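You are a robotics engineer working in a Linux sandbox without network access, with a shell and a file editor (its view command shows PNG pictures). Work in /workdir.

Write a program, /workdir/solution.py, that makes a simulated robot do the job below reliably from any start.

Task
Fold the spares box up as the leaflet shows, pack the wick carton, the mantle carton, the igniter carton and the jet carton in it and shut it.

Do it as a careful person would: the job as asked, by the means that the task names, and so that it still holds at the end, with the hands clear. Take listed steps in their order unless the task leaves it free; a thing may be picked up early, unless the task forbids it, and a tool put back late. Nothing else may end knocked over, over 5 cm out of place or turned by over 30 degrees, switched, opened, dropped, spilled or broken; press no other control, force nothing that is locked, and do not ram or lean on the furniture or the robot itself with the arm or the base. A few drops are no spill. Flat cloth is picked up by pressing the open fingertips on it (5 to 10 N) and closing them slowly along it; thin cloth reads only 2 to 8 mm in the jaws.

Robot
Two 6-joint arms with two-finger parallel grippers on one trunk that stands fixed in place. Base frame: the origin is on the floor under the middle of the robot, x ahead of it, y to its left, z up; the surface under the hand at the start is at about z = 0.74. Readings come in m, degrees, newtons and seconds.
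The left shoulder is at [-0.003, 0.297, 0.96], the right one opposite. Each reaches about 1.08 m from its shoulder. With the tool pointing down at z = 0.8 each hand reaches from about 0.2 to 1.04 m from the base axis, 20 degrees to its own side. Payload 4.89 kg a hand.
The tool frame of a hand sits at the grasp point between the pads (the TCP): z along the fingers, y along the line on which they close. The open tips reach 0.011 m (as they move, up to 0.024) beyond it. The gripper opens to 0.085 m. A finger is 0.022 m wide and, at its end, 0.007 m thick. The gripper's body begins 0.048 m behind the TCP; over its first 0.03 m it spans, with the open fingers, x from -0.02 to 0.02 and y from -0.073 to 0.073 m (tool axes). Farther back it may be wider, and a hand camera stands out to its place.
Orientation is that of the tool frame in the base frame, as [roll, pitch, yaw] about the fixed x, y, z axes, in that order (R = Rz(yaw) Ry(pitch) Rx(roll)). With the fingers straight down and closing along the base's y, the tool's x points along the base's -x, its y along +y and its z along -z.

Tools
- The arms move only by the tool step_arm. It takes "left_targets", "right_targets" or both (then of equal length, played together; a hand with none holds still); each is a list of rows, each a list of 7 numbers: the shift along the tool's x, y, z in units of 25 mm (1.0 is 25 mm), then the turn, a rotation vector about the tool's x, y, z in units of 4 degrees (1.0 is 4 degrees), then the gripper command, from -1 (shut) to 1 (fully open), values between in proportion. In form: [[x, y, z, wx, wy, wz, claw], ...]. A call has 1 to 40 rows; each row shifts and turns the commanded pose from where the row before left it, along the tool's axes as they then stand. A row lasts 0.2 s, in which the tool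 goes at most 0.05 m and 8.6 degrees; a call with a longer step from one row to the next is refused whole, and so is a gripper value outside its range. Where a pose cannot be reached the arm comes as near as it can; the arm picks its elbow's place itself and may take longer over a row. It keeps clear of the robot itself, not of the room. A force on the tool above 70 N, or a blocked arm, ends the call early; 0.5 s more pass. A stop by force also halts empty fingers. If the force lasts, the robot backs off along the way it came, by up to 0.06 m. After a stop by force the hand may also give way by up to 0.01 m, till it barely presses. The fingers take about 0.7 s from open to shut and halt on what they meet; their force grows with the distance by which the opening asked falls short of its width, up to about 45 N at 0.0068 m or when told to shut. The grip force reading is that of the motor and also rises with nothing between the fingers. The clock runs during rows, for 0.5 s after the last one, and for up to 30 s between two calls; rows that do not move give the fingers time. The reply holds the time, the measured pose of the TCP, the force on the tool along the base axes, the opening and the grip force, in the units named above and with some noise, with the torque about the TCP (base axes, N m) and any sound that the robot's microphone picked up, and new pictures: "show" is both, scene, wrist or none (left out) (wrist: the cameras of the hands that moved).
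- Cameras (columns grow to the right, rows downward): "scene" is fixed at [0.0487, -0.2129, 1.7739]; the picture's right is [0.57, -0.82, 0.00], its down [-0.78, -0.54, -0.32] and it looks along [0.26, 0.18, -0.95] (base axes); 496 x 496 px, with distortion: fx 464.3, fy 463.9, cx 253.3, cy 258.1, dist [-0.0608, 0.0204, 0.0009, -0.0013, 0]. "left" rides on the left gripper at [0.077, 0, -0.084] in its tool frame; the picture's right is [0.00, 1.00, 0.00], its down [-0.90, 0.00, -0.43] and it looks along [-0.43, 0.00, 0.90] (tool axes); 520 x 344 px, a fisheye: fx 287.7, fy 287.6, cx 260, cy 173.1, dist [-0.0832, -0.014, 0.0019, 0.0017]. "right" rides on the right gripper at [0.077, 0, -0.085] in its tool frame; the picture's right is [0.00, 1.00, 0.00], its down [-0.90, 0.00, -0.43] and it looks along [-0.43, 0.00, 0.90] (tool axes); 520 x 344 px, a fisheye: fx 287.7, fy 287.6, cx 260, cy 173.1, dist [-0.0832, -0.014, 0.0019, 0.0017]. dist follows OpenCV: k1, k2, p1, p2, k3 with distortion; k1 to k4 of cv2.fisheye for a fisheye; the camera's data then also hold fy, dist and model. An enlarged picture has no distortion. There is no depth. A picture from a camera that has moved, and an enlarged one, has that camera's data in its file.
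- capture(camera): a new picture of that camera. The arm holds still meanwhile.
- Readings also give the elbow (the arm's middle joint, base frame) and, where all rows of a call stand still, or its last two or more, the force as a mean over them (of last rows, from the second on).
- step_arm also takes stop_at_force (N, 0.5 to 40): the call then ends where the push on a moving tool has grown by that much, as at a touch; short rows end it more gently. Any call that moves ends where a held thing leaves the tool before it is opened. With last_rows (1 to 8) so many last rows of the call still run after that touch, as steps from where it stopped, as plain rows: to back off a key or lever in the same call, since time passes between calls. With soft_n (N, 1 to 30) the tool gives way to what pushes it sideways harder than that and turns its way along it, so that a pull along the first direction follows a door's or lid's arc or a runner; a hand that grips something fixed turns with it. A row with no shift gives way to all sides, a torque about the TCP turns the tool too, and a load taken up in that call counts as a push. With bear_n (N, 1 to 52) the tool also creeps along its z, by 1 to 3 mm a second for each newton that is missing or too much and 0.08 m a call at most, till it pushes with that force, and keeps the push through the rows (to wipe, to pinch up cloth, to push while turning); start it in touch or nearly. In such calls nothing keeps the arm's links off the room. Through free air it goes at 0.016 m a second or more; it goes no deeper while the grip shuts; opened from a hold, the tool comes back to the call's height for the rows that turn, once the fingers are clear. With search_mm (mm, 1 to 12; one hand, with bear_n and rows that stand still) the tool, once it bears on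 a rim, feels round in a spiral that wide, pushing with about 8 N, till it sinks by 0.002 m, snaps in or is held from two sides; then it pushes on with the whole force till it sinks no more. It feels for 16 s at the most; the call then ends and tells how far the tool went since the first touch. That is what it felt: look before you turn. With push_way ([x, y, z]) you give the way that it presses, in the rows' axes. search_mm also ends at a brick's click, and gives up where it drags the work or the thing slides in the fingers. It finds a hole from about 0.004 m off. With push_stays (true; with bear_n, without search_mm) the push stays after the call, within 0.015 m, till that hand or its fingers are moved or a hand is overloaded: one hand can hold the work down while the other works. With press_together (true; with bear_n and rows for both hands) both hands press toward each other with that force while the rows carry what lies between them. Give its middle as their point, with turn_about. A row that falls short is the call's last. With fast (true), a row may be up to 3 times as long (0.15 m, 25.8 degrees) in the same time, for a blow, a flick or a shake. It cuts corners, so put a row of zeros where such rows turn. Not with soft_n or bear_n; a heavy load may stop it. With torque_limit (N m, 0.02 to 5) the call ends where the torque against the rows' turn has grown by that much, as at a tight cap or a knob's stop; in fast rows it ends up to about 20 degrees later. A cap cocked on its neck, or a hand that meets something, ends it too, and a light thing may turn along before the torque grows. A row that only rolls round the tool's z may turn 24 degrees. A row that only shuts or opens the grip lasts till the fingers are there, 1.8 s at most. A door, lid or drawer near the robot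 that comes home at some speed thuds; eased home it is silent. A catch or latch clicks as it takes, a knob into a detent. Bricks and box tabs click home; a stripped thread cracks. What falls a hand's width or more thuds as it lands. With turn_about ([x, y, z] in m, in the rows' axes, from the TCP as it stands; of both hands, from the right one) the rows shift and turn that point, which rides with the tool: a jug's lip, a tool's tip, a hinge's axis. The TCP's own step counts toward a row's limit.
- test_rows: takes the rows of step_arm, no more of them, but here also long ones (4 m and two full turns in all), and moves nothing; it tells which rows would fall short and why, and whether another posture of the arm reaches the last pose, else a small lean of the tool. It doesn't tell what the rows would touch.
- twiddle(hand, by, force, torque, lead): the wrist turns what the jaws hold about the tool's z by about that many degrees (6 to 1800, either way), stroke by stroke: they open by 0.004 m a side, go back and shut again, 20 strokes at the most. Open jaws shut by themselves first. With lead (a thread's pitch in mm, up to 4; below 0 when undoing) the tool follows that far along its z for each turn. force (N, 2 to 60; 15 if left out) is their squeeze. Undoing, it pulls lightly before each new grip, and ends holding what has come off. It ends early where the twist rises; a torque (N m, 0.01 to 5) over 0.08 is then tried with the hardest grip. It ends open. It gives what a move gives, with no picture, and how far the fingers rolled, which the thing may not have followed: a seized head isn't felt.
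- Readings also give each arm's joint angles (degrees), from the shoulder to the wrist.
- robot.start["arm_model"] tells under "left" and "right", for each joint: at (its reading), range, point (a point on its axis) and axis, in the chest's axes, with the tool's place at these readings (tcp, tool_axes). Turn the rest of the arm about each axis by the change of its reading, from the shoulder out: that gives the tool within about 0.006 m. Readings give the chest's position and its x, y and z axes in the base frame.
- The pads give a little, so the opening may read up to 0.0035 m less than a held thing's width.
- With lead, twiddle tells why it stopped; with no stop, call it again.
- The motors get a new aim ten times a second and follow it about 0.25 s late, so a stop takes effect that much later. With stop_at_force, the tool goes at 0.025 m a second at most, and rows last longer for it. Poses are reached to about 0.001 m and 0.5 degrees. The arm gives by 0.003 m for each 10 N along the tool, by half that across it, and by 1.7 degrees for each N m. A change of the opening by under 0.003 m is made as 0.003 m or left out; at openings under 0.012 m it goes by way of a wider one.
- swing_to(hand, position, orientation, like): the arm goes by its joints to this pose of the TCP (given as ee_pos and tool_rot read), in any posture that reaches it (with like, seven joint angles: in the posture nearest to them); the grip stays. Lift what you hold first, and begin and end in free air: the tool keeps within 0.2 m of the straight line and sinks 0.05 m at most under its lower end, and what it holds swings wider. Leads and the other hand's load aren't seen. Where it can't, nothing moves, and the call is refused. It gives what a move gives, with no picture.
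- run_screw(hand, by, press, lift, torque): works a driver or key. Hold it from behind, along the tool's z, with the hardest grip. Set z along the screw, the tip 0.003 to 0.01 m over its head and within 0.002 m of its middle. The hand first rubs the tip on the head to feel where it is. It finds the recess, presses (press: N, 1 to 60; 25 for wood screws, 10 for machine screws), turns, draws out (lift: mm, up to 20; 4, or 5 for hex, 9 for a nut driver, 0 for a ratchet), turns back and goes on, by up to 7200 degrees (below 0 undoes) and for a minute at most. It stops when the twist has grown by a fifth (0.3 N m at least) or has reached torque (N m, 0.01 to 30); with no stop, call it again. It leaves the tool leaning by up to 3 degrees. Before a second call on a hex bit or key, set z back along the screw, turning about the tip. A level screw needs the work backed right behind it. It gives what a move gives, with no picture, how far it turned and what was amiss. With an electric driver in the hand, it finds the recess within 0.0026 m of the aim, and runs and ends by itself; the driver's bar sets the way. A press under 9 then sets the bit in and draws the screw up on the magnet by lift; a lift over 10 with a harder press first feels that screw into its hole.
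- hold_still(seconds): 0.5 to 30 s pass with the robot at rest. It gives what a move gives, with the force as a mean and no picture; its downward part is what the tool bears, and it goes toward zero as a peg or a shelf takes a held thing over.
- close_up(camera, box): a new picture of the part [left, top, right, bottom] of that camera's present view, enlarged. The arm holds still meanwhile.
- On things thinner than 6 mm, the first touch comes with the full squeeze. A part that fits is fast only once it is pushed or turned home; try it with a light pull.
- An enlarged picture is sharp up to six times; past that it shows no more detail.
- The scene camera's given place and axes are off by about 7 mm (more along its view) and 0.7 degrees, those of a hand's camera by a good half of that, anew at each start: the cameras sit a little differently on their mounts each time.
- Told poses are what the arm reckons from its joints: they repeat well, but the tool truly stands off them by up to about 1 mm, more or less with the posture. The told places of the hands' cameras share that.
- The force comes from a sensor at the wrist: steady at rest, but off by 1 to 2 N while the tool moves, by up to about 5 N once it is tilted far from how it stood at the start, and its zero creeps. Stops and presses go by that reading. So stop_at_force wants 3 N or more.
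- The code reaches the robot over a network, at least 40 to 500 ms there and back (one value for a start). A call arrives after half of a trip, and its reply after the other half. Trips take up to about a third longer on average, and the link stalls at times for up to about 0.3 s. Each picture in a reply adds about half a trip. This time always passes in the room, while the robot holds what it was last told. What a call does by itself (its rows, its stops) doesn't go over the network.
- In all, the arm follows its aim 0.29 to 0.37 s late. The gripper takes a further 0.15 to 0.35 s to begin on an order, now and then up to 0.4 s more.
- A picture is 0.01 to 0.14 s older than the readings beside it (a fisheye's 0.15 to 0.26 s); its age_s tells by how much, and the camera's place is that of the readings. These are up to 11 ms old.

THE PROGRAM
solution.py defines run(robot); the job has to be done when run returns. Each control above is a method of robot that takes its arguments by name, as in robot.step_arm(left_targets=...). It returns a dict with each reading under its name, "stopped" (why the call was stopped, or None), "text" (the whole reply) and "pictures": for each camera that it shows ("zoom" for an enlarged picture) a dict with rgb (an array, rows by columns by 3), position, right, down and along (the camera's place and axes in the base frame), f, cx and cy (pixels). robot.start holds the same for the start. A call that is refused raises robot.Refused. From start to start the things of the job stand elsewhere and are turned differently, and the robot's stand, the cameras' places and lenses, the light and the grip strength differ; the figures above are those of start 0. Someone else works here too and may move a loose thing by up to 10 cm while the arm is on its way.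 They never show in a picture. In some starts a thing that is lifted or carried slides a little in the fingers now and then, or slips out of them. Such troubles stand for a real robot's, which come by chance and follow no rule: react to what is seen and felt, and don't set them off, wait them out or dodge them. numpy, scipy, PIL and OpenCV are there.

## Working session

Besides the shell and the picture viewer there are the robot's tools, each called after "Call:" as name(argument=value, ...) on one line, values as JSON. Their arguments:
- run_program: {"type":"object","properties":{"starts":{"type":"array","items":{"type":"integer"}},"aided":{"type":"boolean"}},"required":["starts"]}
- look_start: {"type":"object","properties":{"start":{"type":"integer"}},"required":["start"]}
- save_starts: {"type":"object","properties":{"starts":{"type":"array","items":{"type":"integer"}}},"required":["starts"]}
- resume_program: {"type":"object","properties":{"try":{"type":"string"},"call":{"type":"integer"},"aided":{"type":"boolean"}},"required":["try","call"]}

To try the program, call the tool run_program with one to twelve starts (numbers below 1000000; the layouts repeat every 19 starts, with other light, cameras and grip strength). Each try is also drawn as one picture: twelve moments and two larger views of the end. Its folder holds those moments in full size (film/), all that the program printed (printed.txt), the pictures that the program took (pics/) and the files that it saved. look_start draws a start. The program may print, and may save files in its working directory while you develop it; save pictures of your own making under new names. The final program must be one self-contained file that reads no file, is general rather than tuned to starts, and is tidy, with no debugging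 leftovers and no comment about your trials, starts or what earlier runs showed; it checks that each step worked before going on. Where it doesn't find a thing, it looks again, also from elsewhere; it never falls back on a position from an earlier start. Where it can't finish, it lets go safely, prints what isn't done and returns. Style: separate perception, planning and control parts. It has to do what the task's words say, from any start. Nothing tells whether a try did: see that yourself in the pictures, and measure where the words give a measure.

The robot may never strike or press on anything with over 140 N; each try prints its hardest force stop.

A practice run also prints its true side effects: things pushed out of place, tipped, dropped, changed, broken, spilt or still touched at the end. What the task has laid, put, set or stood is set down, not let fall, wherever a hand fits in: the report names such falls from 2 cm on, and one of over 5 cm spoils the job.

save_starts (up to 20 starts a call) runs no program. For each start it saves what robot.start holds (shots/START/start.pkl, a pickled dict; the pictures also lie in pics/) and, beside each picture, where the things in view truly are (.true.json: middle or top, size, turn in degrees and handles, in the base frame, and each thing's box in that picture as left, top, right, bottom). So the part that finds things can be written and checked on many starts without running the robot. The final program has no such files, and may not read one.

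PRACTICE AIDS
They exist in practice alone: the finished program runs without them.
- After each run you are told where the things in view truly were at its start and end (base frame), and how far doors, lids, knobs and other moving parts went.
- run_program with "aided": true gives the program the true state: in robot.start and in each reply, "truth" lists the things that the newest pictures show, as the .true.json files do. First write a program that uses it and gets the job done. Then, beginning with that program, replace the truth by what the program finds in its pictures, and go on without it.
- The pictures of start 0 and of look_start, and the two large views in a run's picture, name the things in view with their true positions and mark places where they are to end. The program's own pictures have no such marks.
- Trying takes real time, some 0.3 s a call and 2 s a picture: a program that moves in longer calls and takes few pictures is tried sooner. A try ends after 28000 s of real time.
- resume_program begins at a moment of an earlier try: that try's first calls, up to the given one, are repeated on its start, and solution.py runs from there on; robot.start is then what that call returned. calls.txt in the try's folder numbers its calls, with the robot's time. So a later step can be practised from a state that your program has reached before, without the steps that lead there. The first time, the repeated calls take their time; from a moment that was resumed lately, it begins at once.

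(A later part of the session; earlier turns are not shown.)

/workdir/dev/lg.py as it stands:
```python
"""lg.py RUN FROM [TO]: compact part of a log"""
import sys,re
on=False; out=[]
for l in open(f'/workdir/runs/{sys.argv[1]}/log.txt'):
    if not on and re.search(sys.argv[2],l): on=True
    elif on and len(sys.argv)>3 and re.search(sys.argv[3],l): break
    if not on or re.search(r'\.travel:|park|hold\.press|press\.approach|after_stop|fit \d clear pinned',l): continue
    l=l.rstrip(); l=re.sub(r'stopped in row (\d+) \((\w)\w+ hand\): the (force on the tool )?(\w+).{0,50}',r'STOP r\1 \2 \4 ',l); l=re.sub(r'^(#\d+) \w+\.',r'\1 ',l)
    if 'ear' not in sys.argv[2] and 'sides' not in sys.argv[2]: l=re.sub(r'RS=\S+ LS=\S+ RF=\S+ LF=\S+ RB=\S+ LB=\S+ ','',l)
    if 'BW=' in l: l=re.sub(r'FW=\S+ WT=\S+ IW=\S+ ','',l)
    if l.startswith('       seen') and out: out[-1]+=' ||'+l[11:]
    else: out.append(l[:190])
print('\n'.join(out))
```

Call:
run_program(starts=[1,3,11,12,13,14,15,16,17,18], aided=true)

```text
start 1: the program ran to its end; ended at 1117 s after 365 calls; force stops 0; side effects: none; picture: runs/047_start1/film.png
truly, at the start (base frame, m): spares box middle [0.446, 0.158, 0.741], turned 5.0 degrees; wick carton middle [0.553, -0.18, 0.759], turned -86.0 degrees; spares box inside top [0.446, 0.16, 0.743], turned 5.0 degrees; mantle carton middle [0.486, -0.184, 0.759], turned -86.0 degrees; igniter carton middle [0.414, -0.189, 0.759], turned -86.0 degrees; jet carton middle [0.346, -0.194, 0.759], turned -86.0 degrees; spares box right back ear middle [0.548, 0.283, 0.741], turned to 0.0 degrees (shut 90.0, open 0.0); spares box right side middle [0.558, 0.167, 0.741], turned to 0.0 degrees (shut 90.0, open 0.0); spares box back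 wall middle [0.437, 0.275, 0.741], turned to -0.0 degrees (shut 90.0, open 0.0); spares box right lid wing middle [0.53, 0.397, 0.741], turned to 0.0 degrees (shut 90.0, open 0.0); spares box right front ear middle [0.567, 0.049, 0.741], turned to 0.0 degrees (shut 90.0, open 0.0); spares box lid middle [0.428, 0.386, 0.741], turned to 0.0 degrees (shut 90.0, open 0.0); spares box front wall middle [0.455, 0.041, 0.741], turned to -0.0 degrees (shut 90.0, open 0.0); spares box wall top middle [0.457, 0.018, 0.741], turned to 0.0 degrees (shut 90.0, open 0.0); spares box left back ear middle [0.326, 0.265, 0.741], turned to 0.0 degrees (shut 90.0, open 0.0); spares box left side middle [0.335, 0.149, 0.741], turned to 0.0 degrees (shut 90.0, open 0.0)
truly, at the end (base frame, m): spares box middle [0.426, 0.23, 0.741], turned 25.0 degrees; wick carton middle [0.429, 0.242, 0.751], turned 24.0 degrees; spares box inside top [0.425, 0.232, 0.743], turned 25.0 degrees; mantle carton middle [0.483, 0.206, 0.751], turned 24.0 degrees; igniter carton middle [0.399, 0.287, 0.751], turned 25.0 degrees; jet carton middle [0.408, 0.171, 0.751], turned 25.0 degrees; spares box right lid wing middle [0.456, 0.39, 0.865], turned to 57.0 degrees (shut 90.0, open 0.0); spares box lid flap middle [0.364, 0.363, 0.949], turned to 102.8 degrees (shut 90.0, open 0.0); spares box lid middle [0.365, 0.361, 0.86], turned to 33.9 degrees (shut 90.0, open 0.0); spares box right back ear middle [0.448, 0.345, 0.762], turned to 85.1 degrees (shut 90.0, open 0.0); spares box left lid wing middle [0.283, 0.309, 0.865], turned to 55.1 degrees (shut 90.0, open 0.0); spares box back wall middle [0.379, 0.331, 0.756], turned to 44.3 degrees (shut 90.0, open 0.0); spares box right side middle [0.509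, 0.269, 0.762], turned to 89.2 degrees (shut 90.0, open 0.0); spares board middle [0.448, -0.187, 0.745], turned -86.0 degrees; spares box left back ear middle [0.323, 0.287, 0.762], turned to 85.1 degrees (shut 90.0, open 0.0)
truly, parts that move: spares box right back ear turns from 90 (shut) to 0 (open) degrees: 0 at the start, -71 to 141.4 on the way, 85.1 at the end; spares box right side turns from 90 (shut) to 0 (open) degrees: 0 at the start, 0 to 158.2 on the way, 89.2 at the end; spares box back wall turns from 90 (shut) to 0 (open) degrees: -0 at the start, -0.3 to 90.6 on the way, 44.3 at the end; spares box right lid wing turns from 90 (shut) to 0 (open) degrees: 0 at the start, 0 to 99.6 on the way, 57 at the end; spares box right front ear turns from 90 (shut) to 0 (open) degrees: 0 at the start, -71 to 138.7 on the way, 89.5 at the end; spares box lid turns from 90 (shut) to 0 (open) degrees: 0 at the start, -1.7 to 65.9 on the way, 33.9 at the end; spares box front wall turns from 90 (shut) to 0 (open) degrees: -0 at the start, -0 to 90.9 on the way, 89.3 at the end; spares box wall top turns from 90 (shut) to 0 (open) degrees: 0 at the start, 0 to 97.7 on the way, 91.7 at the end
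Trouble with 'shut the lid': the box is not to be seen
Trouble with 'shut the lid': the right hand met something on its way
Trouble with 'shut the lid': the right hand met something on its way
Trouble with 'shut the lid': the right hand met something on its way
Trouble with 'shut the lid': the right hand met something on its way
FAILED shut the lid

start 3: the program ran to its end; ended at 1236 s after 456 calls; force stops 0; side effects: none; picture: runs/047_start3/film.png
truly, at the start (base frame, m): spares box middle [0.477, 0.218, 0.741], turned 16.0 degrees; wick carton middle [0.46, -0.056, 0.759], turned -24.0 degrees; spares box inside top [0.477, 0.22, 0.743], turned 16.0 degrees; mantle carton middle [0.433, -0.118, 0.759], turned -24.0 degrees; igniter carton middle [0.404, -0.184, 0.759], turned -24.0 degrees; jet carton middle [0.377, -0.246, 0.759], turned -24.0 degrees; spares box right side middle [0.585, 0.248, 0.741], turned to 0.0 degrees (shut 90.0, open 0.0); spares box right front ear middle [0.616, 0.134, 0.741], turned to 0.0 degrees (shut 90.0, open 0.0); spares box right back ear middle [0.553, 0.36, 0.741], turned to 0.0 degrees (shut 90.0, open 0.0); spares box front wall middle [0.508, 0.105, 0.741], turned to -0.0 degrees (shut 90.0, open 0.0); spares box leaflet middle [0.768, 0.007, 0.873], turned -75.0 degrees; spares box wall top middle [0.515, 0.083, 0.741], turned to 0.0 degrees (shut 90.0, open 0.0); spares box back wall middle [0.446, 0.331, 0.741], turned to -0.0 degrees (shut 90.0, open 0.0); spares box inner wall middle [0.521, 0.06, 0.741], turned to 0.0 degrees (shut 90.0, open 0.0); spares box left side middle [0.369, 0.188, 0.741], turned to 0.0 degrees (shut 90.0, open 0.0); spares box right lid wing middle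 [0.514, 0.469, 0.741], turned to 0.0 degrees (shut 90.0, open 0.0)
truly, at the end (base frame, m): spares box inside top [0.421, 0.204, 0.743], turned 5.0 degrees; spares box right back ear middle [0.482, 0.3, 0.762], turned to 90.0 degrees (shut 90.0, open 0.0); spares box back wall middle [0.414, 0.298, 0.762], turned to 90.6 degrees (shut 90.0, open 0.0); spares box right lid wing middle [0.509, 0.211, 0.763], turned to 87.2 degrees (shut 90.0, open 0.0); spares board middle [0.418, -0.153, 0.745], turned -24.0 degrees; spares box right side middle [0.513, 0.209, 0.762], turned to 89.3 degrees (shut 90.0, open 0.0); spares box lid middle [0.421, 0.207, 0.778], turned to 91.7 degrees (shut 90.0, open 0.0)
truly, parts that move: spares box right side turns from 90 (shut) to 0 (open) degrees: 0 at the start, 0 to 157.5 on the way, 89.3 at the end; spares box right front ear turns from 90 (shut) to 0 (open) degrees: 0 at the start, -68.7 to 140.3 on the way, 89.5 at the end; spares box right back ear turns from 90 (shut) to 0 (open) degrees: 0 at the start, -68.7 to 138.7 on the way, 90 at the end; spares box front wall turns from 90 (shut) to 0 (open) degrees: -0 at the start, -0 to 90.8 on the way, 89.3 at the end; spares box wall top turns from 90 (shut) to 0 (open) degrees: 0 at the start, 0 to 97.9 on the way, 91.2 at the end; spares box back wall turns from 90 (shut) to 0 (open) degrees: -0 at the start, -0.5 to 90.6 on the way, 90.6 at the end; spares box inner wall turns from 90 (shut) to 0 (open) degrees: 0 at the start, 0 to 108.1 on the way, 87.8 at the end; spares box left side turns from 90 (shut) to 0 (open) degrees: 0 at the start, 0 to 158.8 on the way, 89.3 at the end
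Trouble with 'pack the igniter carton': the igniter carton was not caught between the fingers
Trouble with 'shut the lid': the lid did not stay shut
Trouble with 'shut the lid': the lid did not stay shut
Trouble with 'shut the lid': the lid did not stay shut
Trouble with 'shut the lid': the lid did not stay shut
Trouble with 'shut the lid': the lid did not stay shut
FAILED shut the lid

start 11: the program ran to its end; ended at 977 s after 357 calls; force stops 0; side effects: jet carton was let fall 4 cm into its place; picture: runs/047_start11/film.png
truly, at the start (base frame, m): spares box middle [0.368, 0.261, 0.741], turned 16.0 degrees; wick carton middle [0.383, -0.035, 0.759], turned -2.0 degrees; spares box inside top [0.368, 0.262, 0.743], turned 16.0 degrees; mantle carton middle [0.38, -0.102, 0.759], turned -2.0 degrees; igniter carton middle [0.378, -0.174, 0.759], turned -2.0 degrees; jet carton middle [0.376, -0.242, 0.759], turned -2.0 degrees; spares board middle [0.379, -0.14, 0.745], turned -2.0 degrees; spares box leaflet middle [0.656, 0.062, 0.873], turned -93.0 degrees; spares box right side middle [0.476, 0.291, 0.741], turned to 0.0 degrees (shut 90.0, open 0.0); spares box right front ear middle [0.508, 0.177, 0.741], turned to 0.0 degrees (shut 90.0, open 0.0); spares box right back ear middle [0.443, 0.403, 0.741], turned to 0.0 degrees (shut 90.0, open 0.0); spares box inner wall middle [0.413, 0.103, 0.741], turned to 0.0 degrees (shut 90.0, open 0.0); spares box front wall middle [0.4, 0.148, 0.741], turned to -0.0 degrees (shut 90.0, open 0.0); spares box wall top middle [0.407, 0.125, 0.741], turned to 0.0 degrees (shut 90.0, open 0.0); spares box back wall middle [0.336, 0.373, 0.741], turned to -0.0 degrees (shut 90.0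, open 0.0)
truly, at the end (base frame, m): spares box middle [0.354, 0.176, 0.741], turned 6.0 degrees; wick carton middle [0.356, 0.191, 0.751], turned 6.0 degrees; spares box inside top [0.354, 0.177, 0.743], turned 6.0 degrees; mantle carton middle [0.396, 0.138, 0.751], turned 6.0 degrees; igniter carton middle [0.345, 0.24, 0.751], turned 5.0 degrees; jet carton middle [0.336, 0.02, 0.756], turned 1.0 degrees; spares box right lid wing middle [0.429, 0.393, 0.819], turned to 50.5 degrees (shut 90.0, open 0.0); spares box lid flap middle [0.325, 0.455, 0.864], turned to 100.5 degrees (shut 90.0, open 0.0); spares box lid middle [0.332, 0.386, 0.807], turned to -1.6 degrees (shut 90.0, open 0.0); spares box right back ear middle [0.413, 0.278, 0.762], turned to 82.4 degrees (shut 90.0, open 0.0); spares box left lid wing middle [0.237, 0.373, 0.819], turned to 51.8 degrees (shut 90.0, open 0.0); spares box back wall middle [0.342, 0.289, 0.752], turned to 30.7 degrees (shut 90.0, open 0.0); spares board middle [0.379, -0.14, 0.745], turned -2.0 degrees; spares box right side middle [0.445, 0.185, 0.762], turned to 89.0 degrees (shut 90.0, open 0.0)
truly, parts that move: spares box right side turns from 90 (shut) to 0 (open) degrees: 0 at the start, 0 to 159.7 on the way, 89 at the end; spares box right front ear turns from 90 (shut) to 0 (open) degrees: 0 at the start, -76 to 139.7 on the way, 89.5 at the end; spares box right back ear turns from 90 (shut) to 0 (open) degrees: 0 at the start, -75.9 to 135.9 on the way, 82.4 at the end; spares box inner wall turns from 90 (shut) to 0 (open) degrees: 0 at the start, 0 to 108.2 on the way, 89.4 at the end; spares box front wall turns from 90 (shut) to 0 (open) degrees: -0 at the start, -0 to 91.3 on the way, 89.3 at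 the end; spares box wall top turns from 90 (shut) to 0 (open) degrees: 0 at the start, 0 to 97.8 on the way, 89.6 at the end; spares box back wall turns from 90 (shut) to 0 (open) degrees: -0 at the start, -0.7 to 30.7 on the way, 30.7 at the end; spares box right lid wing turns from 90 (shut) to 0 (open) degrees: 0 at the start, 0 to 93.8 on the way, 50.5 at the end
Trouble with 'pack the jet carton': stopped in row 13 (right hand): the held thing left the tool; the commande
Trouble with 'pack the jet carton': stopped in row 10 (right hand): the held thing left the tool; the commande
Trouble with 'pack the jet carton': the right hand met something on its way
Trouble with 'pack the jet carton': the right hand met something on its way
Trouble with 'pack the jet carton': the right hand met something on its way
FAILED pack the jet carton

start 12: the program ran to its end; ended at 897 s after 318 calls; force stops 0; side effects: none; picture: runs/047_start12/film.png
truly, at the start (base frame, m): spares box middle [0.405, 0.067, 0.741], turned -21.0 degrees; wick carton middle [0.319, -0.229, 0.759], turned 87.0 degrees; spares box inside top [0.406, 0.068, 0.743], turned -21.0 degrees; mantle carton middle [0.386, -0.232, 0.759], turned 87.0 degrees; igniter carton middle [0.458, -0.235, 0.759], turned 87.0 degrees; jet carton middle [0.526, -0.238, 0.759], turned 87.0 degrees; spares box right back ear middle [0.55, 0.136, 0.741], turned to 0.0 degrees (shut 90.0, open 0.0); spares box right side middle [0.51, 0.027, 0.741], turned to 0.0 degrees (shut 90.0, open 0.0); spares box back wall middle [0.446, 0.176, 0.741], turned to -0.0 degrees (shut 90.0, open 0.0); spares box right lid wing middle [0.583, 0.247, 0.741], turned to 0.0 degrees (shut 90.0, open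 0.0); spares box leaflet middle [0.766, -0.108, 0.873], turned -77.0 degrees; spares box right front ear middle [0.468, -0.084, 0.741], turned to 0.0 degrees (shut 90.0, open 0.0); spares box lid middle [0.485, 0.281, 0.741], turned to 0.0 degrees (shut 90.0, open 0.0); spares box front wall middle [0.364, -0.043, 0.741], turned to -0.0 degrees (shut 90.0, open 0.0); spares board middle [0.424, -0.234, 0.745], turned 87.0 degrees; spares box wall top middle [0.356, -0.065, 0.741], turned to 0.0 degrees (shut 90.0, open 0.0)
truly, at the end (base frame, m): spares box middle [0.394, 0.101, 0.741], turned -2.0 degrees; spares box inside top [0.394, 0.102, 0.743], turned -2.0 degrees; spares board middle [0.424, -0.234, 0.745], turned 87.0 degrees; spares box right back ear middle [0.467, 0.191, 0.762], turned to 89.9 degrees (shut 90.0, open 0.0); spares box back wall middle [0.398, 0.197, 0.762], turned to 90.5 degrees (shut 90.0, open 0.0)
truly, parts that move: spares box right back ear turns from 90 (shut) to 0 (open) degrees: 0 at the start, -72.5 to 140.4 on the way, 89.9 at the end; spares box right side turns from 90 (shut) to 0 (open) degrees: 0 at the start, 0 to 158.6 on the way, 89.1 at the end; spares box back wall turns from 90 (shut) to 0 (open) degrees: -0 at the start, -0 to 90.6 on the way, 90.5 at the end; spares box right lid wing turns from 90 (shut) to 0 (open) degrees: 0 at the start, 0 to 103.4 on the way, 87.1 at the end; spares box right front ear turns from 90 (shut) to 0 (open) degrees: 0 at the start, -72.5 to 141.2 on the way, 89.5 at the end; spares box lid turns from 90 (shut) to 0 (open) degrees: 0 at the start, -1.8 to 89 on the way, 89 at the end; spares box front wall turns from 90 (shut) to 0 (open) degrees: -0 at the start, -0 to 90.9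 on the way, 89.3 at the end; spares box wall top turns from 90 (shut) to 0 (open) degrees: 0 at the start, 0 to 97.8 on the way, 91.2 at the end

start 13: the program ran to its end; ended at 1042 s after 344 calls; force stops 0; side effects: none; picture: runs/047_start13/film.png
truly, at the start (base frame, m): spares box middle [0.358, 0.11, 0.741], turned -11.0 degrees; wick carton middle [0.439, -0.381, 0.759], turned 179.0 degrees; spares box inside top [0.358, 0.112, 0.743], turned -11.0 degrees; mantle carton middle [0.44, -0.314, 0.759], turned 179.0 degrees; igniter carton middle [0.442, -0.242, 0.759], turned 179.0 degrees; jet carton middle [0.443, -0.174, 0.759], turned 179.0 degrees; spares box leaflet middle [0.696, -0.12, 0.873], turned -99.0 degrees; spares board middle [0.441, -0.276, 0.745], turned 179.0 degrees; spares box right back ear middle [0.489, 0.204, 0.741], turned to 0.0 degrees (shut 90.0, open 0.0); spares box right side middle [0.468, 0.09, 0.741], turned to 0.0 degrees (shut 90.0, open 0.0); spares box right lid wing middle [0.502, 0.319, 0.741], turned to 0.0 degrees (shut 90.0, open 0.0); spares box right front ear middle [0.446, -0.027, 0.741], turned to 0.0 degrees (shut 90.0, open 0.0); spares box back wall middle [0.38, 0.225, 0.741], turned to -0.0 degrees (shut 90.0, open 0.0); spares box lid middle [0.4, 0.335, 0.741], turned to 0.0 degrees (shut 90.0, open 0.0); spares box front wall middle [0.337, -0.005, 0.741], turned to -0.0 degrees (shut 90.0, open 0.0)
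truly, at the end (base frame, m): spares box inside top [0.402, 0.115, 0.743], turned -4.0 degrees; spares board middle [0.441, -0.276, 0.745], turned 179.0 degrees; spares box right back ear middle [0.477, 0.202, 0.762], turned to 90.0 degrees (shut 90.0, open 0.0); spares box back wall middle [0.409, 0.21, 0.762], turned to 90.6 degrees (shut 90.0, open 0.0); spares box leaflet middle [0.696, -0.12, 0.873], turned -99.0 degrees
truly, parts that move: spares box right back ear turns from 90 (shut) to 0 (open) degrees: 0 at the start, -73.8 to 140.1 on the way, 90 at the end; spares box right side turns from 90 (shut) to 0 (open) degrees: 0 at the start, 0 to 159.1 on the way, 89.2 at the end; spares box right lid wing turns from 90 (shut) to 0 (open) degrees: 0 at the start, 0 to 94.3 on the way, 87.2 at the end; spares box right front ear turns from 90 (shut) to 0 (open) degrees: 0 at the start, -73.9 to 141.5 on the way, 89.5 at the end; spares box back wall turns from 90 (shut) to 0 (open) degrees: -0 at the start, -0.3 to 90.6 on the way, 90.6 at the end; spares box lid turns from 90 (shut) to 0 (open) degrees: 0 at the start, -1.7 to 91.6 on the way, 91.6 at the end; spares box front wall turns from 90 (shut) to 0 (open) degrees: -0 at the start, -0 to 90.8 on the way, 89.3 at the end; spares box lid flap turns from 90 (shut) to 0 (open) degrees: 0 at the start, 0 to 172 on the way, 100.6 at the end

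start 14: the program ran to its end; ended at 1216 s after 400 calls; force stops 0; side effects: none; picture: runs/047_start14/film.png
truly, at the start (base frame, m): spares box middle [0.369, 0.282, 0.741], turned -47.0 degrees; wick carton middle [0.349, 0.009, 0.759], turned -1.0 degrees; spares box inside top [0.371, 0.283, 0.743], turned -47.0 degrees; mantle carton middle [0.348, -0.058, 0.759], turned -1.0 degrees; igniter carton middle [0.346, -0.13, 0.759], turned -1.0 degrees; jet carton middle [0.344, -0.198, 0.759], turned -1.0 degrees; spares box right lid wing middle [0.609, 0.364, 0.741], turned to 0.0 degrees (shut 90.0, open 0.0); spares box lid middle [0.537, 0.437, 0.741], turned to 0.0 degrees (shut 90.0, open 0.0); spares box right back ear middle [0.531, 0.279, 0.741], turned to 0.0 degrees (shut 90.0, open 0.0); spares box leaflet middle [0.656, 0.017, 0.873], turned -90.0 degrees; spares box lid flap middle [0.616, 0.51, 0.741], turned to 0.0 degrees (shut 90.0, open 0.0); spares box back wall middle [0.455, 0.361, 0.741], turned to -0.0 degrees (shut 90.0, open 0.0); spares box left lid wing middle [0.47, 0.514, 0.741], turned to 0.0 degrees (shut 90.0, open 0.0); spares board middle [0.347, -0.096, 0.745], turned -1.0 degrees; spares box right side middle [0.446, 0.199, 0.741], turned to 0.0 degrees (shut 90.0, open 0.0); spares box left back ear middle [0.379, 0.443, 0.741], turned to 0.0 degrees (shut 90.0, open 0.0)
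truly, at the end (base frame, m): spares box inside top [0.407, 0.349, 0.743], turned 30.0 degrees; spares box right back ear middle [0.419, 0.463, 0.762], turned to 90.0 degrees (shut 90.0, open 0.0); spares box right lid wing middle [0.482, 0.394, 0.763], turned to 87.2 degrees (shut 90.0, open 0.0); spares box right side middle [0.487, 0.394, 0.762], turned to 89.2 degrees (shut 90.0, open 0.0); spares box lid middle [0.405, 0.352, 0.778], turned to 91.7 degrees (shut 90.0, open 0.0); spares box back wall middle [0.359, 0.431, 0.762], turned to 90.6 degrees (shut 90.0, open 0.0); spares box wall top middle [0.455, 0.267, 0.782], turned to 89.9 degrees (shut 90.0, open 0.0); spares box inner wall middle [0.453, 0.271, 0.762], turned to 89.1 degrees (shut 90.0, open 0.0); spares box front wall middle [0.456, 0.264, 0.762], turned to 89.3 degrees (shut 90.0, open 0.0); spares box left lid wing middle [0.331, 0.305, 0.763], turned to 87.2 degrees (shut 90.0, open 0.0); spares box left side middle [0.328, 0.301, 0.762], turned to 89.2 degrees (shut 90.0, open 0.0)
truly, parts that move: spares box right lid wing turns from 90 (shut) to 0 (open) degrees: 0 at the start, 0 to 101.1 on the way, 87.2 at the end; spares box lid turns from 90 (shut) to 0 (open) degrees: 0 at the start, -1.7 to 91.7 on the way, 91.7 at the end; spares box right back ear turns from 90 (shut) to 0 (open) degrees: 0 at the start, -74.3 to 137.9 on the way, 90 at the end; spares box lid flap turns from 90 (shut) to 0 (open) degrees: 0 at the start, 0 to 172 on the way, 100.8 at the end; spares box back wall turns from 90 (shut) to 0 (open) degrees: -0 at the start, -0.4 to 90.6 on the way, 90.6 at the end; spares box left lid wing turns from 90 (shut) to 0 (open) degrees: 0 at the start, 0 to 96.5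 on the way, 87.2 at the end; spares box right side turns from 90 (shut) to 0 (open) degrees: 0 at the start, 0 to 159.2 on the way, 89.2 at the end; spares box left back ear turns from 90 (shut) to 0 (open) degrees: 0 at the start, -76.5 to 138.6 on the way, 90 at the end
Trouble with 'shut the lid': the lid did not stay shut
Trouble with 'shut the lid': the lid did not stay shut

start 15: the program ran to its end; ended at 1068 s after 382 calls; force stops 0; side effects: none; picture: runs/047_start15/film.png
truly, at the start (base frame, m): spares box middle [0.425, 0.214, 0.741], turned -20.0 degrees; wick carton middle [0.484, -0.293, 0.759], turned -147.0 degrees; spares box inside top [0.425, 0.215, 0.743], turned -20.0 degrees; mantle carton middle [0.447, -0.237, 0.759], turned -147.0 degrees; igniter carton middle [0.408, -0.176, 0.759], turned -147.0 degrees; jet carton middle [0.371, -0.119, 0.759], turned -147.0 degrees; spares box right side middle [0.53, 0.176, 0.741], turned to 0.0 degrees (shut 90.0, open 0.0); spares box right back ear middle [0.569, 0.286, 0.741], turned to 0.0 degrees (shut 90.0, open 0.0); spares box right front ear middle [0.49, 0.065, 0.741], turned to 0.0 degrees (shut 90.0, open 0.0); spares box back wall middle [0.464, 0.324, 0.741], turned to -0.0 degrees (shut 90.0, open 0.0); spares box front wall middle [0.385, 0.104, 0.741], turned to -0.0 degrees (shut 90.0, open 0.0); spares box wall top middle [0.377, 0.081, 0.741], turned to 0.0 degrees (shut 90.0, open 0.0); spares box leaflet middle [0.723, -0.005, 0.873], turned -98.0 degrees; spares box inner wall middle [0.37, 0.06, 0.741], turned to 0.0 degrees (shut 90.0, open 0.0); spares box left side middle [0.319, 0.252, 0.741], turned to 0.0 degrees (shut 90.0,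 open 0.0); spares box right lid wing middle [0.599, 0.398, 0.741], turned to 0.0 degrees (shut 90.0, open 0.0)
truly, at the end (base frame, m): spares box middle [0.429, 0.277, 0.741], turned 15.0 degrees; spares box inside top [0.429, 0.278, 0.743], turned 15.0 degrees; spares box right back ear middle [0.472, 0.384, 0.762], turned to 90.0 degrees (shut 90.0, open 0.0); spares box back wall middle [0.405, 0.37, 0.762], turned to 90.6 degrees (shut 90.0, open 0.0); spares box right lid wing middle [0.514, 0.3, 0.767], turned to 87.0 degrees (shut 90.0, open 0.0); spares box right side middle [0.518, 0.3, 0.762], turned to 89.1 degrees (shut 90.0, open 0.0); spares box lid middle [0.428, 0.281, 0.783], turned to 89.0 degrees (shut 90.0, open 0.0); spares board middle [0.427, -0.205, 0.745], turned -147.0 degrees; spares box left lid wing middle [0.344, 0.256, 0.767], turned to 87.0 degrees (shut 90.0, open 0.0); spares box wall top middle [0.453, 0.186, 0.782], turned to 91.1 degrees (shut 90.0, open 0.0); spares box left side middle [0.341, 0.254, 0.762], turned to 89.1 degrees (shut 90.0, open 0.0); spares box lid flap middle [0.451, 0.196, 0.768], turned to 100.5 degrees (shut 90.0, open 0.0); spares box inner wall middle [0.452, 0.19, 0.762], turned to 87.9 degrees (shut 90.0, open 0.0); spares box front wall middle [0.454, 0.183, 0.762], turned to 89.3 degrees (shut 90.0, open 0.0)
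truly, parts that move: spares box right side turns from 90 (shut) to 0 (open) degrees: 0 at the start, 0 to 159.1 on the way, 89.1 at the end; spares box right back ear turns from 90 (shut) to 0 (open) degrees: 0 at the start, -74.6 to 139.7 on the way, 90 at the end; spares box right front ear turns from 90 (shut) to 0 (open) degrees: 0 at the start, -74.7 to 140 on the way, 89.5 at the end; spares box back wall turns from 90 (shut) to 0 (open) degrees: -0 at the start, -0.2 to 90.6 on the way, 90.6 at the end; spares box front wall turns from 90 (shut) to 0 (open) degrees: -0 at the start, -0 to 91 on the way, 89.3 at the end; spares box wall top turns from 90 (shut) to 0 (open) degrees: 0 at the start, 0 to 97.6 on the way, 91.1 at the end; spares box inner wall turns from 90 (shut) to 0 (open) degrees: 0 at the start, 0 to 108.5 on the way, 87.9 at the end; spares box left side turns from 90 (shut) to 0 (open) degrees: 0 at the start, 0 to 159 on the way, 89.1 at the end
Trouble with 'pack the wick carton': stopped in row 5 (right hand): the held thing left the tool; the commande
Trouble with 'pack the jet carton': the jet carton does not lie right in the tray

start 16: the program ran to its end; ended at 1156 s after 362 calls; force stops 0; side effects: none; picture: runs/047_start16/film.png
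truly, at the start (base frame, m): spares box middle [0.365, 0.196, 0.741], turned 5.0 degrees; wick carton middle [0.484, -0.039, 0.759], turned 10.0 degrees; spares box inside top [0.365, 0.197, 0.743], turned 5.0 degrees; mantle carton middle [0.495, -0.105, 0.759], turned 10.0 degrees; igniter carton middle [0.508, -0.176, 0.759], turned 10.0 degrees; jet carton middle [0.519, -0.243, 0.759], turned 10.0 degrees; spares board middle [0.502, -0.142, 0.745], turned 10.0 degrees; spares box leaflet middle [0.745, -0.017, 0.873], turned -86.0 degrees; spares box right side middle [0.477, 0.205, 0.741], turned to 0.0 degrees (shut 90.0, open 0.0); spares box right back ear middle [0.467, 0.321, 0.741], turned to 0.0 degrees (shut 90.0, open 0.0); spares box right front ear middle [0.487, 0.087, 0.741], turned to 0.0 degrees (shut 90.0, open 0.0); spares box back wall middle [0.355, 0.312, 0.741], turned to -0.0 degrees (shut 90.0, open 0.0); spares box right lid wing middle [0.448, 0.435, 0.741], turned to 0.0 degrees (shut 90.0, open 0.0); spares box front wall middle [0.375, 0.079, 0.741], turned to -0.0 degrees (shut 90.0, open 0.0); spares box wall top middle [0.377, 0.056, 0.741], turned to 0.0 degrees (shut 90.0, open 0.0); spares box inner wall middle [0.379, 0.032, 0.741], turned to 0.0 degrees (shut 90.0, open 0.0)
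truly, at the end (base frame, m): spares box inside top [0.42, 0.234, 0.743], turned 8.0 degrees; spares box right back ear middle [0.475, 0.334, 0.762], turned to 89.9 degrees (shut 90.0, open 0.0); spares box back wall middle [0.406, 0.328, 0.762], turned to 90.5 degrees (shut 90.0, open 0.0); spares box right lid wing middle [0.506, 0.246, 0.766], turned to 87.1 degrees (shut 90.0, open 0.0); spares box right side middle [0.511, 0.245, 0.762], turned to 89.2 degrees (shut 90.0, open 0.0); spares box lid middle [0.419, 0.237, 0.782], turned to 89.6 degrees (shut 90.0, open 0.0); spares board middle [0.502, -0.142, 0.745], turned 10.0 degrees; spares box left lid wing middle [0.333, 0.222, 0.766], turned to 87.1 degrees (shut 90.0, open 0.0)
truly, parts that move: spares box right side turns from 90 (shut) to 0 (open) degrees: 0 at the start, 0 to 159.4 on the way, 89.2 at the end; spares box right back ear turns from 90 (shut) to 0 (open) degrees: 0 at the start, -74.8 to 139.4 on the way, 89.9 at the end; spares box right front ear turns from 90 (shut) to 0 (open) degrees: 0 at the start, -74.8 to 142.8 on the way, 89.5 at the end; spares box back wall turns from 90 (shut) to 0 (open) degrees: -0 at the start, -0.3 to 90.6 on the way, 90.5 at the end; spares box right lid wing turns from 90 (shut) to 0 (open) degrees: 0 at the start, 0 to 101.7 on the way, 87.1 at the end; spares box front wall turns from 90 (shut) to 0 (open) degrees: -0 at the start, -0 to 90.9 on the way, 89.2 at the end; spares box wall top turns from 90 (shut) to 0 (open) degrees: 0 at the start, 0 to 93.7 on the way, 91.5 at the end; spares box inner wall turns from 90 (shut) to 0 (open) degrees: 0 at the start, 0 to 108.7 on the way, 87.5 at the end
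Trouble with 'fold the sides up': no room to work on the left side
Trouble with 'fold the sides up': no room to work on the left side
Trouble with 'fold the sides up': no room to work on the left side

start 17: the program ran to its end; ended at 1111 s after 409 calls; force stops 0; side effects: none; picture: runs/047_start17/film.png
truly, at the start (base frame, m): spares box middle [0.426, 0.137, 0.741], turned 31.0 degrees; wick carton middle [0.456, -0.367, 0.759], turned -151.0 degrees; spares box inside top [0.426, 0.138, 0.743], turned 31.0 degrees; mantle carton middle [0.424, -0.309, 0.759], turned -151.0 degrees; igniter carton middle [0.389, -0.246, 0.759], turned -151.0 degrees; jet carton middle [0.356, -0.186, 0.759], turned -151.0 degrees; spares box inner wall middle [0.51, -0.004, 0.741], turned to 0.0 degrees (shut 90.0, open 0.0); spares box leaflet middle [0.756, -0.079, 0.873], turned -107.0 degrees; spares box wall top middle [0.498, 0.016, 0.741], turned to 0.0 degrees (shut 90.0, open 0.0); spares box front wall middle [0.486, 0.036, 0.741], turned to -0.0 degrees (shut 90.0, open 0.0); spares box right front ear middle [0.583, 0.092, 0.741], turned to 0.0 degrees (shut 90.0, open 0.0); spares board middle [0.405, -0.276, 0.745], turned -151.0 degrees; spares box left front ear middle [0.39, -0.022, 0.741], turned to 0.0 degrees (shut 90.0, open 0.0); spares box right side middle [0.523, 0.194, 0.741], turned to 0.0 degrees (shut 90.0, open 0.0); spares box left side middle [0.33, 0.08, 0.741], turned to 0.0 degrees (shut 90.0, open 0.0); spares box back wall middle [0.367, 0.238, 0.741], turned to -0.0 degrees (shut 90.0, open 0.0)
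truly, at the end (base frame, m): spares box inside top [0.485, 0.145, 0.743], turned 5.0 degrees; spares board middle [0.405, -0.276, 0.745], turned -151.0 degrees; spares box right back ear middle [0.545, 0.242, 0.762], turned to 90.0 degrees (shut 90.0, open 0.0); spares box back wall middle [0.477, 0.239, 0.762], turned to 90.6 degrees (shut 90.0, open 0.0)
truly, parts that move: spares box inner wall turns from 90 (shut) to 0 (open) degrees: 0 at the start, 0 to 108.8 on the way, 86.9 at the end; spares box wall top turns from 90 (shut) to 0 (open) degrees: 0 at the start, 0 to 97.8 on the way, 92 at the end; spares box front wall turns from 90 (shut) to 0 (open) degrees: -0 at the start, -0 to 90.8 on the way, 89.3 at the end; spares box right front ear turns from 90 (shut) to 0 (open) degrees: 0 at the start, -75.2 to 139.4 on the way, 89.5 at the end; spares box left front ear turns from 90 (shut) to 0 (open) degrees: 0 at the start, -78.1 to 144.4 on the way, 89.5 at the end; spares box right side turns from 90 (shut) to 0 (open) degrees: 0 at the start, 0 to 159.5 on the way, 89.3 at the end; spares box left side turns from 90 (shut) to 0 (open) degrees: 0 at the start, 0 to 160.4 on the way, 89.3 at the end; spares box back wall turns from 90 (shut) to 0 (open) degrees: -0 at the start, -0.3 to 90.6 on the way, 90.6 at the end
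Trouble with 'pack the jet carton': stopped in row 8 (right hand): the held thing left the tool; the commanded
Trouble with 'shut the lid': the lid did not stay shut
Trouble with 'shut the lid': the lid did not stay shut
Trouble with 'shut the lid': the lid did not stay shut

start 18: the program ran to its end; ended at 1229 s after 429 calls; force stops 0; side effects: none; picture: runs/047_start18/film.png
truly, at the start (base frame, m): spares box middle [0.532, 0.25, 0.741], turned -17.0 degrees; wick carton middle [0.498, -0.282, 0.759], turned 171.0 degrees; spares box inside top [0.533, 0.252, 0.743], turned -17.0 degrees; mantle carton middle [0.508, -0.215, 0.759], turned 171.0 degrees; igniter carton middle [0.519, -0.144, 0.759], turned 171.0 degrees; jet carton middle [0.529, -0.077, 0.759], turned 171.0 degrees; spares box right back ear middle [0.674, 0.328, 0.741], turned to 0.0 degrees (shut 90.0, open 0.0); spares box back wall middle [0.567, 0.362, 0.741], turned to -0.0 degrees (shut 90.0, open 0.0); spares box leaflet middle [0.804, -0.04, 0.873], turned -93.0 degrees; spares box right lid wing middle [0.699, 0.441, 0.741], turned to 0.0 degrees (shut 90.0, open 0.0); spares box right side middle [0.639, 0.217, 0.741], turned to 0.0 degrees (shut 90.0, open 0.0); spares box lid middle [0.6, 0.469, 0.741], turned to 0.0 degrees (shut 90.0, open 0.0); spares board middle [0.514, -0.178, 0.745], turned 171.0 degrees; spares box left back ear middle [0.46, 0.394, 0.741], turned to 0.0 degrees (shut 90.0, open 0.0); spares box left lid wing middle [0.503, 0.502, 0.741], turned to 0.0 degrees (shut 90.0, open 0.0); spares box left side middle [0.426, 0.284, 0.741], turned to 0.0 degrees (shut 90.0, open 0.0)
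truly, at the end (base frame, m): spares box inside top [0.495, 0.18, 0.743], turned 9.0 degrees; spares box right back ear middle [0.55, 0.281, 0.762], turned to 90.0 degrees (shut 90.0, open 0.0); spares box back wall middle [0.481, 0.274, 0.762], turned to 90.6 degrees (shut 90.0, open 0.0); spares board middle [0.514, -0.178, 0.745], turned 171.0 degrees; spares box lid middle [0.495, 0.183, 0.778], turned to 91.7 degrees (shut 90.0, open 0.0); spares box right lid wing middle [0.582, 0.194, 0.763], turned to 87.2 degrees (shut 90.0, open 0.0); spares box right side middle [0.586, 0.192, 0.762], turned to 89.3 degrees (shut 90.0, open 0.0)
truly, parts that move: spares box right back ear turns from 90 (shut) to 0 (open) degrees: 0 at the start, -74.3 to 138.4 on the way, 90 at the end; spares box back wall turns from 90 (shut) to 0 (open) degrees: -0 at the start, -0.3 to 90.6 on the way, 90.6 at the end; spares box right lid wing turns from 90 (shut) to 0 (open) degrees: 0 at the start, 0 to 99.9 on the way, 87.2 at the end; spares box right side turns from 90 (shut) to 0 (open) degrees: 0 at the start, 0 to 159.2 on the way, 89.3 at the end; spares box lid turns from 90 (shut) to 0 (open) degrees: 0 at the start, -1.7 to 91.7 on the way, 91.7 at the end; spares box left back ear turns from 90 (shut) to 0 (open) degrees: 0 at the start, -71.6 to 142 on the way, 89.8 at the end; spares box left lid wing turns from 90 (shut) to 0 (open) degrees: 0 at the start, 0 to 96.1 on the way, 87.2 at the end; spares box left side turns from 90 (shut) to 0 (open) degrees: 0 at the start, 0 to 158.4 on the way, 89.3 at the end
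Trouble with 'shut the lid': the lid did not stay shut
Trouble with 'shut the lid': the lid did not stay shut
Trouble with 'shut the lid': the lid did not stay shut
Trouble with 'shut the lid': the lid did not stay shut
Trouble with 'shut the lid': the lid did not stay shut
FAILED shut the lid
```

```bash
cd /workdir
python dev/lg.py 047_start1 'carry_lid_over:4' 'Trouble' | sed 's/|[lr]F=([^)]*) //' | cut -c1-250; echo; python dev/lg.py 047_start12 'carry_lid_over:4' 'Trouble' | sed 's/|[lr]F=([^)]*) //' | cut -c1-250
```

```text
#305 carry_lid_over:444 L[7] p=(87.8,336.6,63.4) F=(-0.1,0.0,0.2) g=72.1/0 || (0.4338,0.1480,4.7) BW=29 LID=-2 FL=101 LW=47 RW=50
#306 carry_lid_over:445 L[40] p=(87.7,70.6,201.5) F=(-0.2,0.6,-0.1) g=72.1/0 || (0.4348,0.1111,1.2) BW=29 LID=13 FL=101 LW=47 RW=50
#307 carry_lid_over:445 L[13] p=(87.5,14.9,177.4) F=(-0.1,0.4,0.9) g=72.1/1 || (0.4363,0.0958,2.0) BW=29 LID=34 FL=101 LW=50 RW=50
#308 carry_lid_over:446 L[12] p=(87.6,-18.2,183.9) F=(-0.3,-0.1,1.0) g=72.4/0 || (0.4364,0.0960,1.9) BW=29 LID=36 FL=101 LW=50 RW=50
#309 grip:95 R[5] p=(-35.1,-93.2,48.3) F=(-0.6,0.2,0.1) g=19.6/0 || (0.4336,0.1476,4.6) BW=90 LID=36 FL=101 LW=50 RW=50
#310 carry_lid_over:450 R[12] p=(-145.8,-159.1,222.2) F=(-0.8,-0.6,0.2) g=19.6/0 || (0.4335,0.1480,4.7) BW=91 LID=36 FL=101 LW=50 RW=50
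#312 tuck_wings:455 R[7] p=(-125.6,-14.8,167.6) F=(-1.4,-0.3,0.1) g=0.0/24 || (0.4335,0.1480,4.6) BW=91 LID=36 FL=101 LW=50 RW=50
#313 tuck_wings:457 L[17] p=(61.7,-18.2,184.4) F=(8.3,0.2,1.0) g=75.6/5 R[17] p=(-99.0,-14.4,167.0) F=(-11.2,-1.4,1.1) g=0.0/24 || (0.4332,0.1521,4.1) BW=90 LID=35 FL=101 LW=96 RW=94
#314 tuck_wings:457 L[17] p=(59.4,-53.0,138.4) F=(6.0,-1.3,3.6) g=75.2/4 R[17] p=(-98.2,-45.9,122.0) F=(-7.8,-0.1,-0.8) g=0.0/25 || (0.4347,0.1547,3.8) BW=82 LID=64 FL=101 LW=94 RW=100
#315 tuck_wings:457 L[10] p=(75.0,-52.5,136.9) F=(-0.6,-0.4,0.2) g=72.1/0 R[10] p=(-113.3,-46.1,122.4) F=(-0.2,-0.3,-0.4) g=0.0/25 STOP r5 l held  || (0.4337,0.1567,4.0) BW=82 LID=65 FL=101 LW=86 RW=87
#316 tuck_wings:457 L[6] p=(87.6,-52.4,137.0) F=(-0.5,-0.4,0.2) g=72.1/0 R[6] p=(-125.4,-47.1,122.3) F=(-0.7,0.1,0.6) g=0.0/25 || (0.4341,0.1571,4.2) BW=82 LID=64 FL=101 LW=86 RW=86
#317 tuck_wings:460 R[5] p=(-163.4,-47.5,172.2) F=(-0.8,0.0,-0.2) g=0.0/24 || (0.4341,0.1571,4.2) BW=82 LID=64 FL=101 LW=86 RW=86
#319 shut:423 L[2] p=(87.8,-40.0,116.5) F=(0.3,-1.4,1.0) g=72.4/0 || (0.4300,0.1719,7.1) BW=81 LID=66 FL=110 LW=86 RW=86
#320 shut:423 L[2] p=(87.3,-45.1,106.7) F=(-0.3,-0.1,0.5) g=72.1/0 || (0.4300,0.1719,7.1) BW=81 LID=66 FL=105 LW=86 RW=86
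#321 shut:423 L[2] p=(87.3,-49.7,95.4) F=(-0.4,-0.3,0.5) g=72.1/0 || (0.4300,0.1719,7.0) BW=81 LID=66 FL=103 LW=86 RW=86
#322 shut:423 L[2] p=(87.1,-53.5,84.2) F=(-0.2,-0.2,0.5) g=72.1/0 || (0.4300,0.1719,7.0) BW=81 LID=66 FL=103 LW=86 RW=86
#323 shut:423 L[2] p=(87.4,-56.8,72.9) F=(-0.3,-0.6,0.4) g=72.1/0 || (0.4300,0.1719,7.0) BW=81 LID=66 FL=103 LW=86 RW=86
#324 shut:423 L[2] p=(87.2,-58.7,61.2) F=(-0.5,-0.1,0.2) g=72.1/0 || (0.4300,0.1719,7.0) BW=81 LID=66 FL=103 LW=86 RW=86
#325 shut:423 L[2] p=(87.6,-59.6,49.2) F=(-0.2,-0.1,0.1) g=72.1/0 || (0.4300,0.1719,7.0) BW=81 LID=66 FL=103 LW=86 RW=86
#326 shut:423 L[2] p=(87.8,-59.6,38.1) F=(-0.2,-0.2,0.4) g=72.1/0 || (0.4300,0.1719,7.0) BW=81 LID=66 FL=103 LW=86 RW=86
#327 shut:423 L[2] p=(89.3,-59.9,37.0) F=(-0.5,-0.3,4.3) g=72.8/2 STOP r2 l changed  || (0.4308,0.1715,7.2) BW=81 LID=66 FL=102 LW=86 RW=86
#329 lift_off:123 L[7] p=(88.0,-59.6,116.5) F=(-0.4,-0.5,-0.3) g=72.1/0 || (0.4308,0.1716,7.3) BW=81 LID=65 FL=102 LW=86 RW=86
     fit 1 clear LOOSE
     fit 2 UNCLEAR LOOSE
     fit 3 UNCLEAR LOOSE

#290 carry_lid_over:444 L[7] p=(88.1,335.2,66.3) F=(-0.3,-0.8,-0.1) g=72.2/0 || (0.3962,0.0677,-5.4) BW=30 LID=-2 FL=101 LW=46 RW=52
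#291 carry_lid_over:445 L[40] p=(86.9,69.7,200.4) F=(0.1,-0.4,-0.2) g=72.2/0 || (0.3909,0.0306,-9.0) BW=30 LID=13 FL=101 LW=46 RW=52
#292 carry_lid_over:445 L[13] p=(87.0,13.9,176.1) F=(-0.1,-0.4,0.6) g=72.2/0 || (0.3898,0.0158,-8.1) BW=30 LID=34 FL=101 LW=51 RW=52
#293 carry_lid_over:446 L[12] p=(86.9,-18.9,182.5) F=(0.0,0.0,0.7) g=72.2/1 || (0.3898,0.0163,-8.0) BW=30 LID=37 FL=101 LW=51 RW=52
#294 grip:95 R[5] p=(-36.3,-93.1,47.8) F=(-0.5,-0.1,0.0) g=20.3/0 || (0.3961,0.0667,-5.5) BW=90 LID=37 FL=101 LW=51 RW=52
#295 carry_lid_over:450 R[12] p=(-146.1,-161.3,221.8) F=(-0.4,-0.1,-0.4) g=20.3/0 || (0.3961,0.0671,-5.5) BW=91 LID=37 FL=101 LW=51 RW=52
#297 tuck_wings:455 R[7] p=(-125.1,-15.8,166.9) F=(-0.4,0.1,0.4) g=0.0/32 || (0.3960,0.0671,-5.5) BW=91 LID=37 FL=101 LW=51 RW=52
#298 tuck_wings:457 L[17] p=(60.5,-19.3,183.6) F=(8.6,-1.1,1.3) g=74.9/5 R[17] p=(-98.6,-15.1,166.3) F=(-9.6,0.9,-0.9) g=0.0/32 || (0.3952,0.0711,-6.7) BW=90 LID=36 FL=101 LW=96 RW=101
#299 tuck_wings:457 L[17] p=(58.7,-53.1,137.3) F=(5.9,-3.0,3.4) g=74.5/5 R[17] p=(-97.9,-46.5,120.8) F=(-7.5,1.4,-0.8) g=0.0/33 || (0.3972,0.0741,-7.2) BW=83 LID=63 FL=101 LW=94 RW=103
#300 tuck_wings:457 L[10] p=(74.1,-53.4,136.0) F=(-0.6,-1.3,0.7) g=72.2/0 R[10] p=(-114.5,-47.0,121.9) F=(0.0,-0.3,0.1) g=0.0/32 STOP r6 l held  || (0.3961,0.0759,-7.1) BW=83 LID=64 FL=101 LW=86 RW=86
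#301 tuck_wings:457 L[6] p=(87.3,-52.8,137.1) F=(-0.3,-0.9,0.4) g=72.2/0 R[6] p=(-125.0,-47.1,123.0) F=(0.5,-0.3,-0.3) g=0.0/32 || (0.3966,0.0761,-6.9) BW=83 LID=64 FL=101 LW=86 RW=86
#302 tuck_wings:460 R[5] p=(-163.7,-47.2,172.6) F=(0.1,0.1,-0.5) g=0.0/32 || (0.3966,0.0762,-6.9) BW=83 LID=64 FL=101 LW=86 RW=86
#304 shut:423 L[2] p=(88.0,-40.4,116.9) F=(-0.7,-2.1,2.7) g=72.5/1 || (0.3945,0.0974,-2.8) BW=85 LID=69 FL=101 LW=86 RW=86
#305 shut:423 L[2] p=(87.6,-45.4,106.1) F=(-0.6,-1.5,1.9) g=72.2/2 || (0.3943,0.0977,-2.9) BW=85 LID=72 FL=101 LW=86 RW=86
#306 shut:423 L[2] p=(87.7,-49.7,95.3) F=(0.9,-1.3,1.3) g=72.2/0 || (0.3940,0.0982,-2.9) BW=86 LID=75 FL=101 LW=87 RW=87
#307 shut:423 L[2] p=(87.5,-53.4,83.9) F=(-0.6,-1.5,0.5) g=72.2/1 || (0.3935,0.0991,-2.7) BW=88 LID=77 FL=101 LW=87 RW=87
#308 shut:423 L[2] p=(87.8,-57.1,72.9) F=(0.7,-1.3,1.6) g=72.2/1 || (0.3936,0.0991,-2.8) BW=89 LID=79 FL=101 LW=87 RW=87
#309 shut:423 L[2] p=(87.9,-58.8,61.0) F=(-0.2,-1.6,1.9) g=72.2/1 || (0.3936,0.0998,-2.6) BW=90 LID=82 FL=101 LW=87 RW=87
#310 shut:423 L[2] p=(88.1,-59.7,49.9) F=(0.4,-2.0,1.6) g=72.2/0 || (0.3938,0.1001,-2.5) BW=91 LID=85 FL=101 LW=87 RW=87
#311 shut:423 L[2] p=(87.6,-60.2,38.3) F=(-0.6,-1.5,2.2) g=72.2/1 || (0.3937,0.1007,-2.6) BW=91 LID=89 FL=101 LW=87 RW=87
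#312 shut:423 L[2] p=(89.0,-60.1,37.3) F=(1.0,-1.4,3.2) g=72.2/1 STOP r2 l changed  || (0.3940,0.1005,-2.4) BW=91 LID=89 FL=101 LW=87 RW=87
#314 lift_off:123 L[7] p=(87.7,-59.9,116.5) F=(-0.3,-1.4,0.0) g=72.2/0 || (0.3939,0.1005,-2.4) BW=90 LID=89 FL=101 LW=87 RW=87
     SEEN (0.3930,0.1008,-3.1) BW=91 LID=85 FL=106 LW=90 RW=90 gap=8.3 moved (-5.7,34.5,2.8) ERR (-1.0,0.3,-0.7) RB:90 LID:89 FL:101
=== end (call 318, clock 897, real 1324)
```

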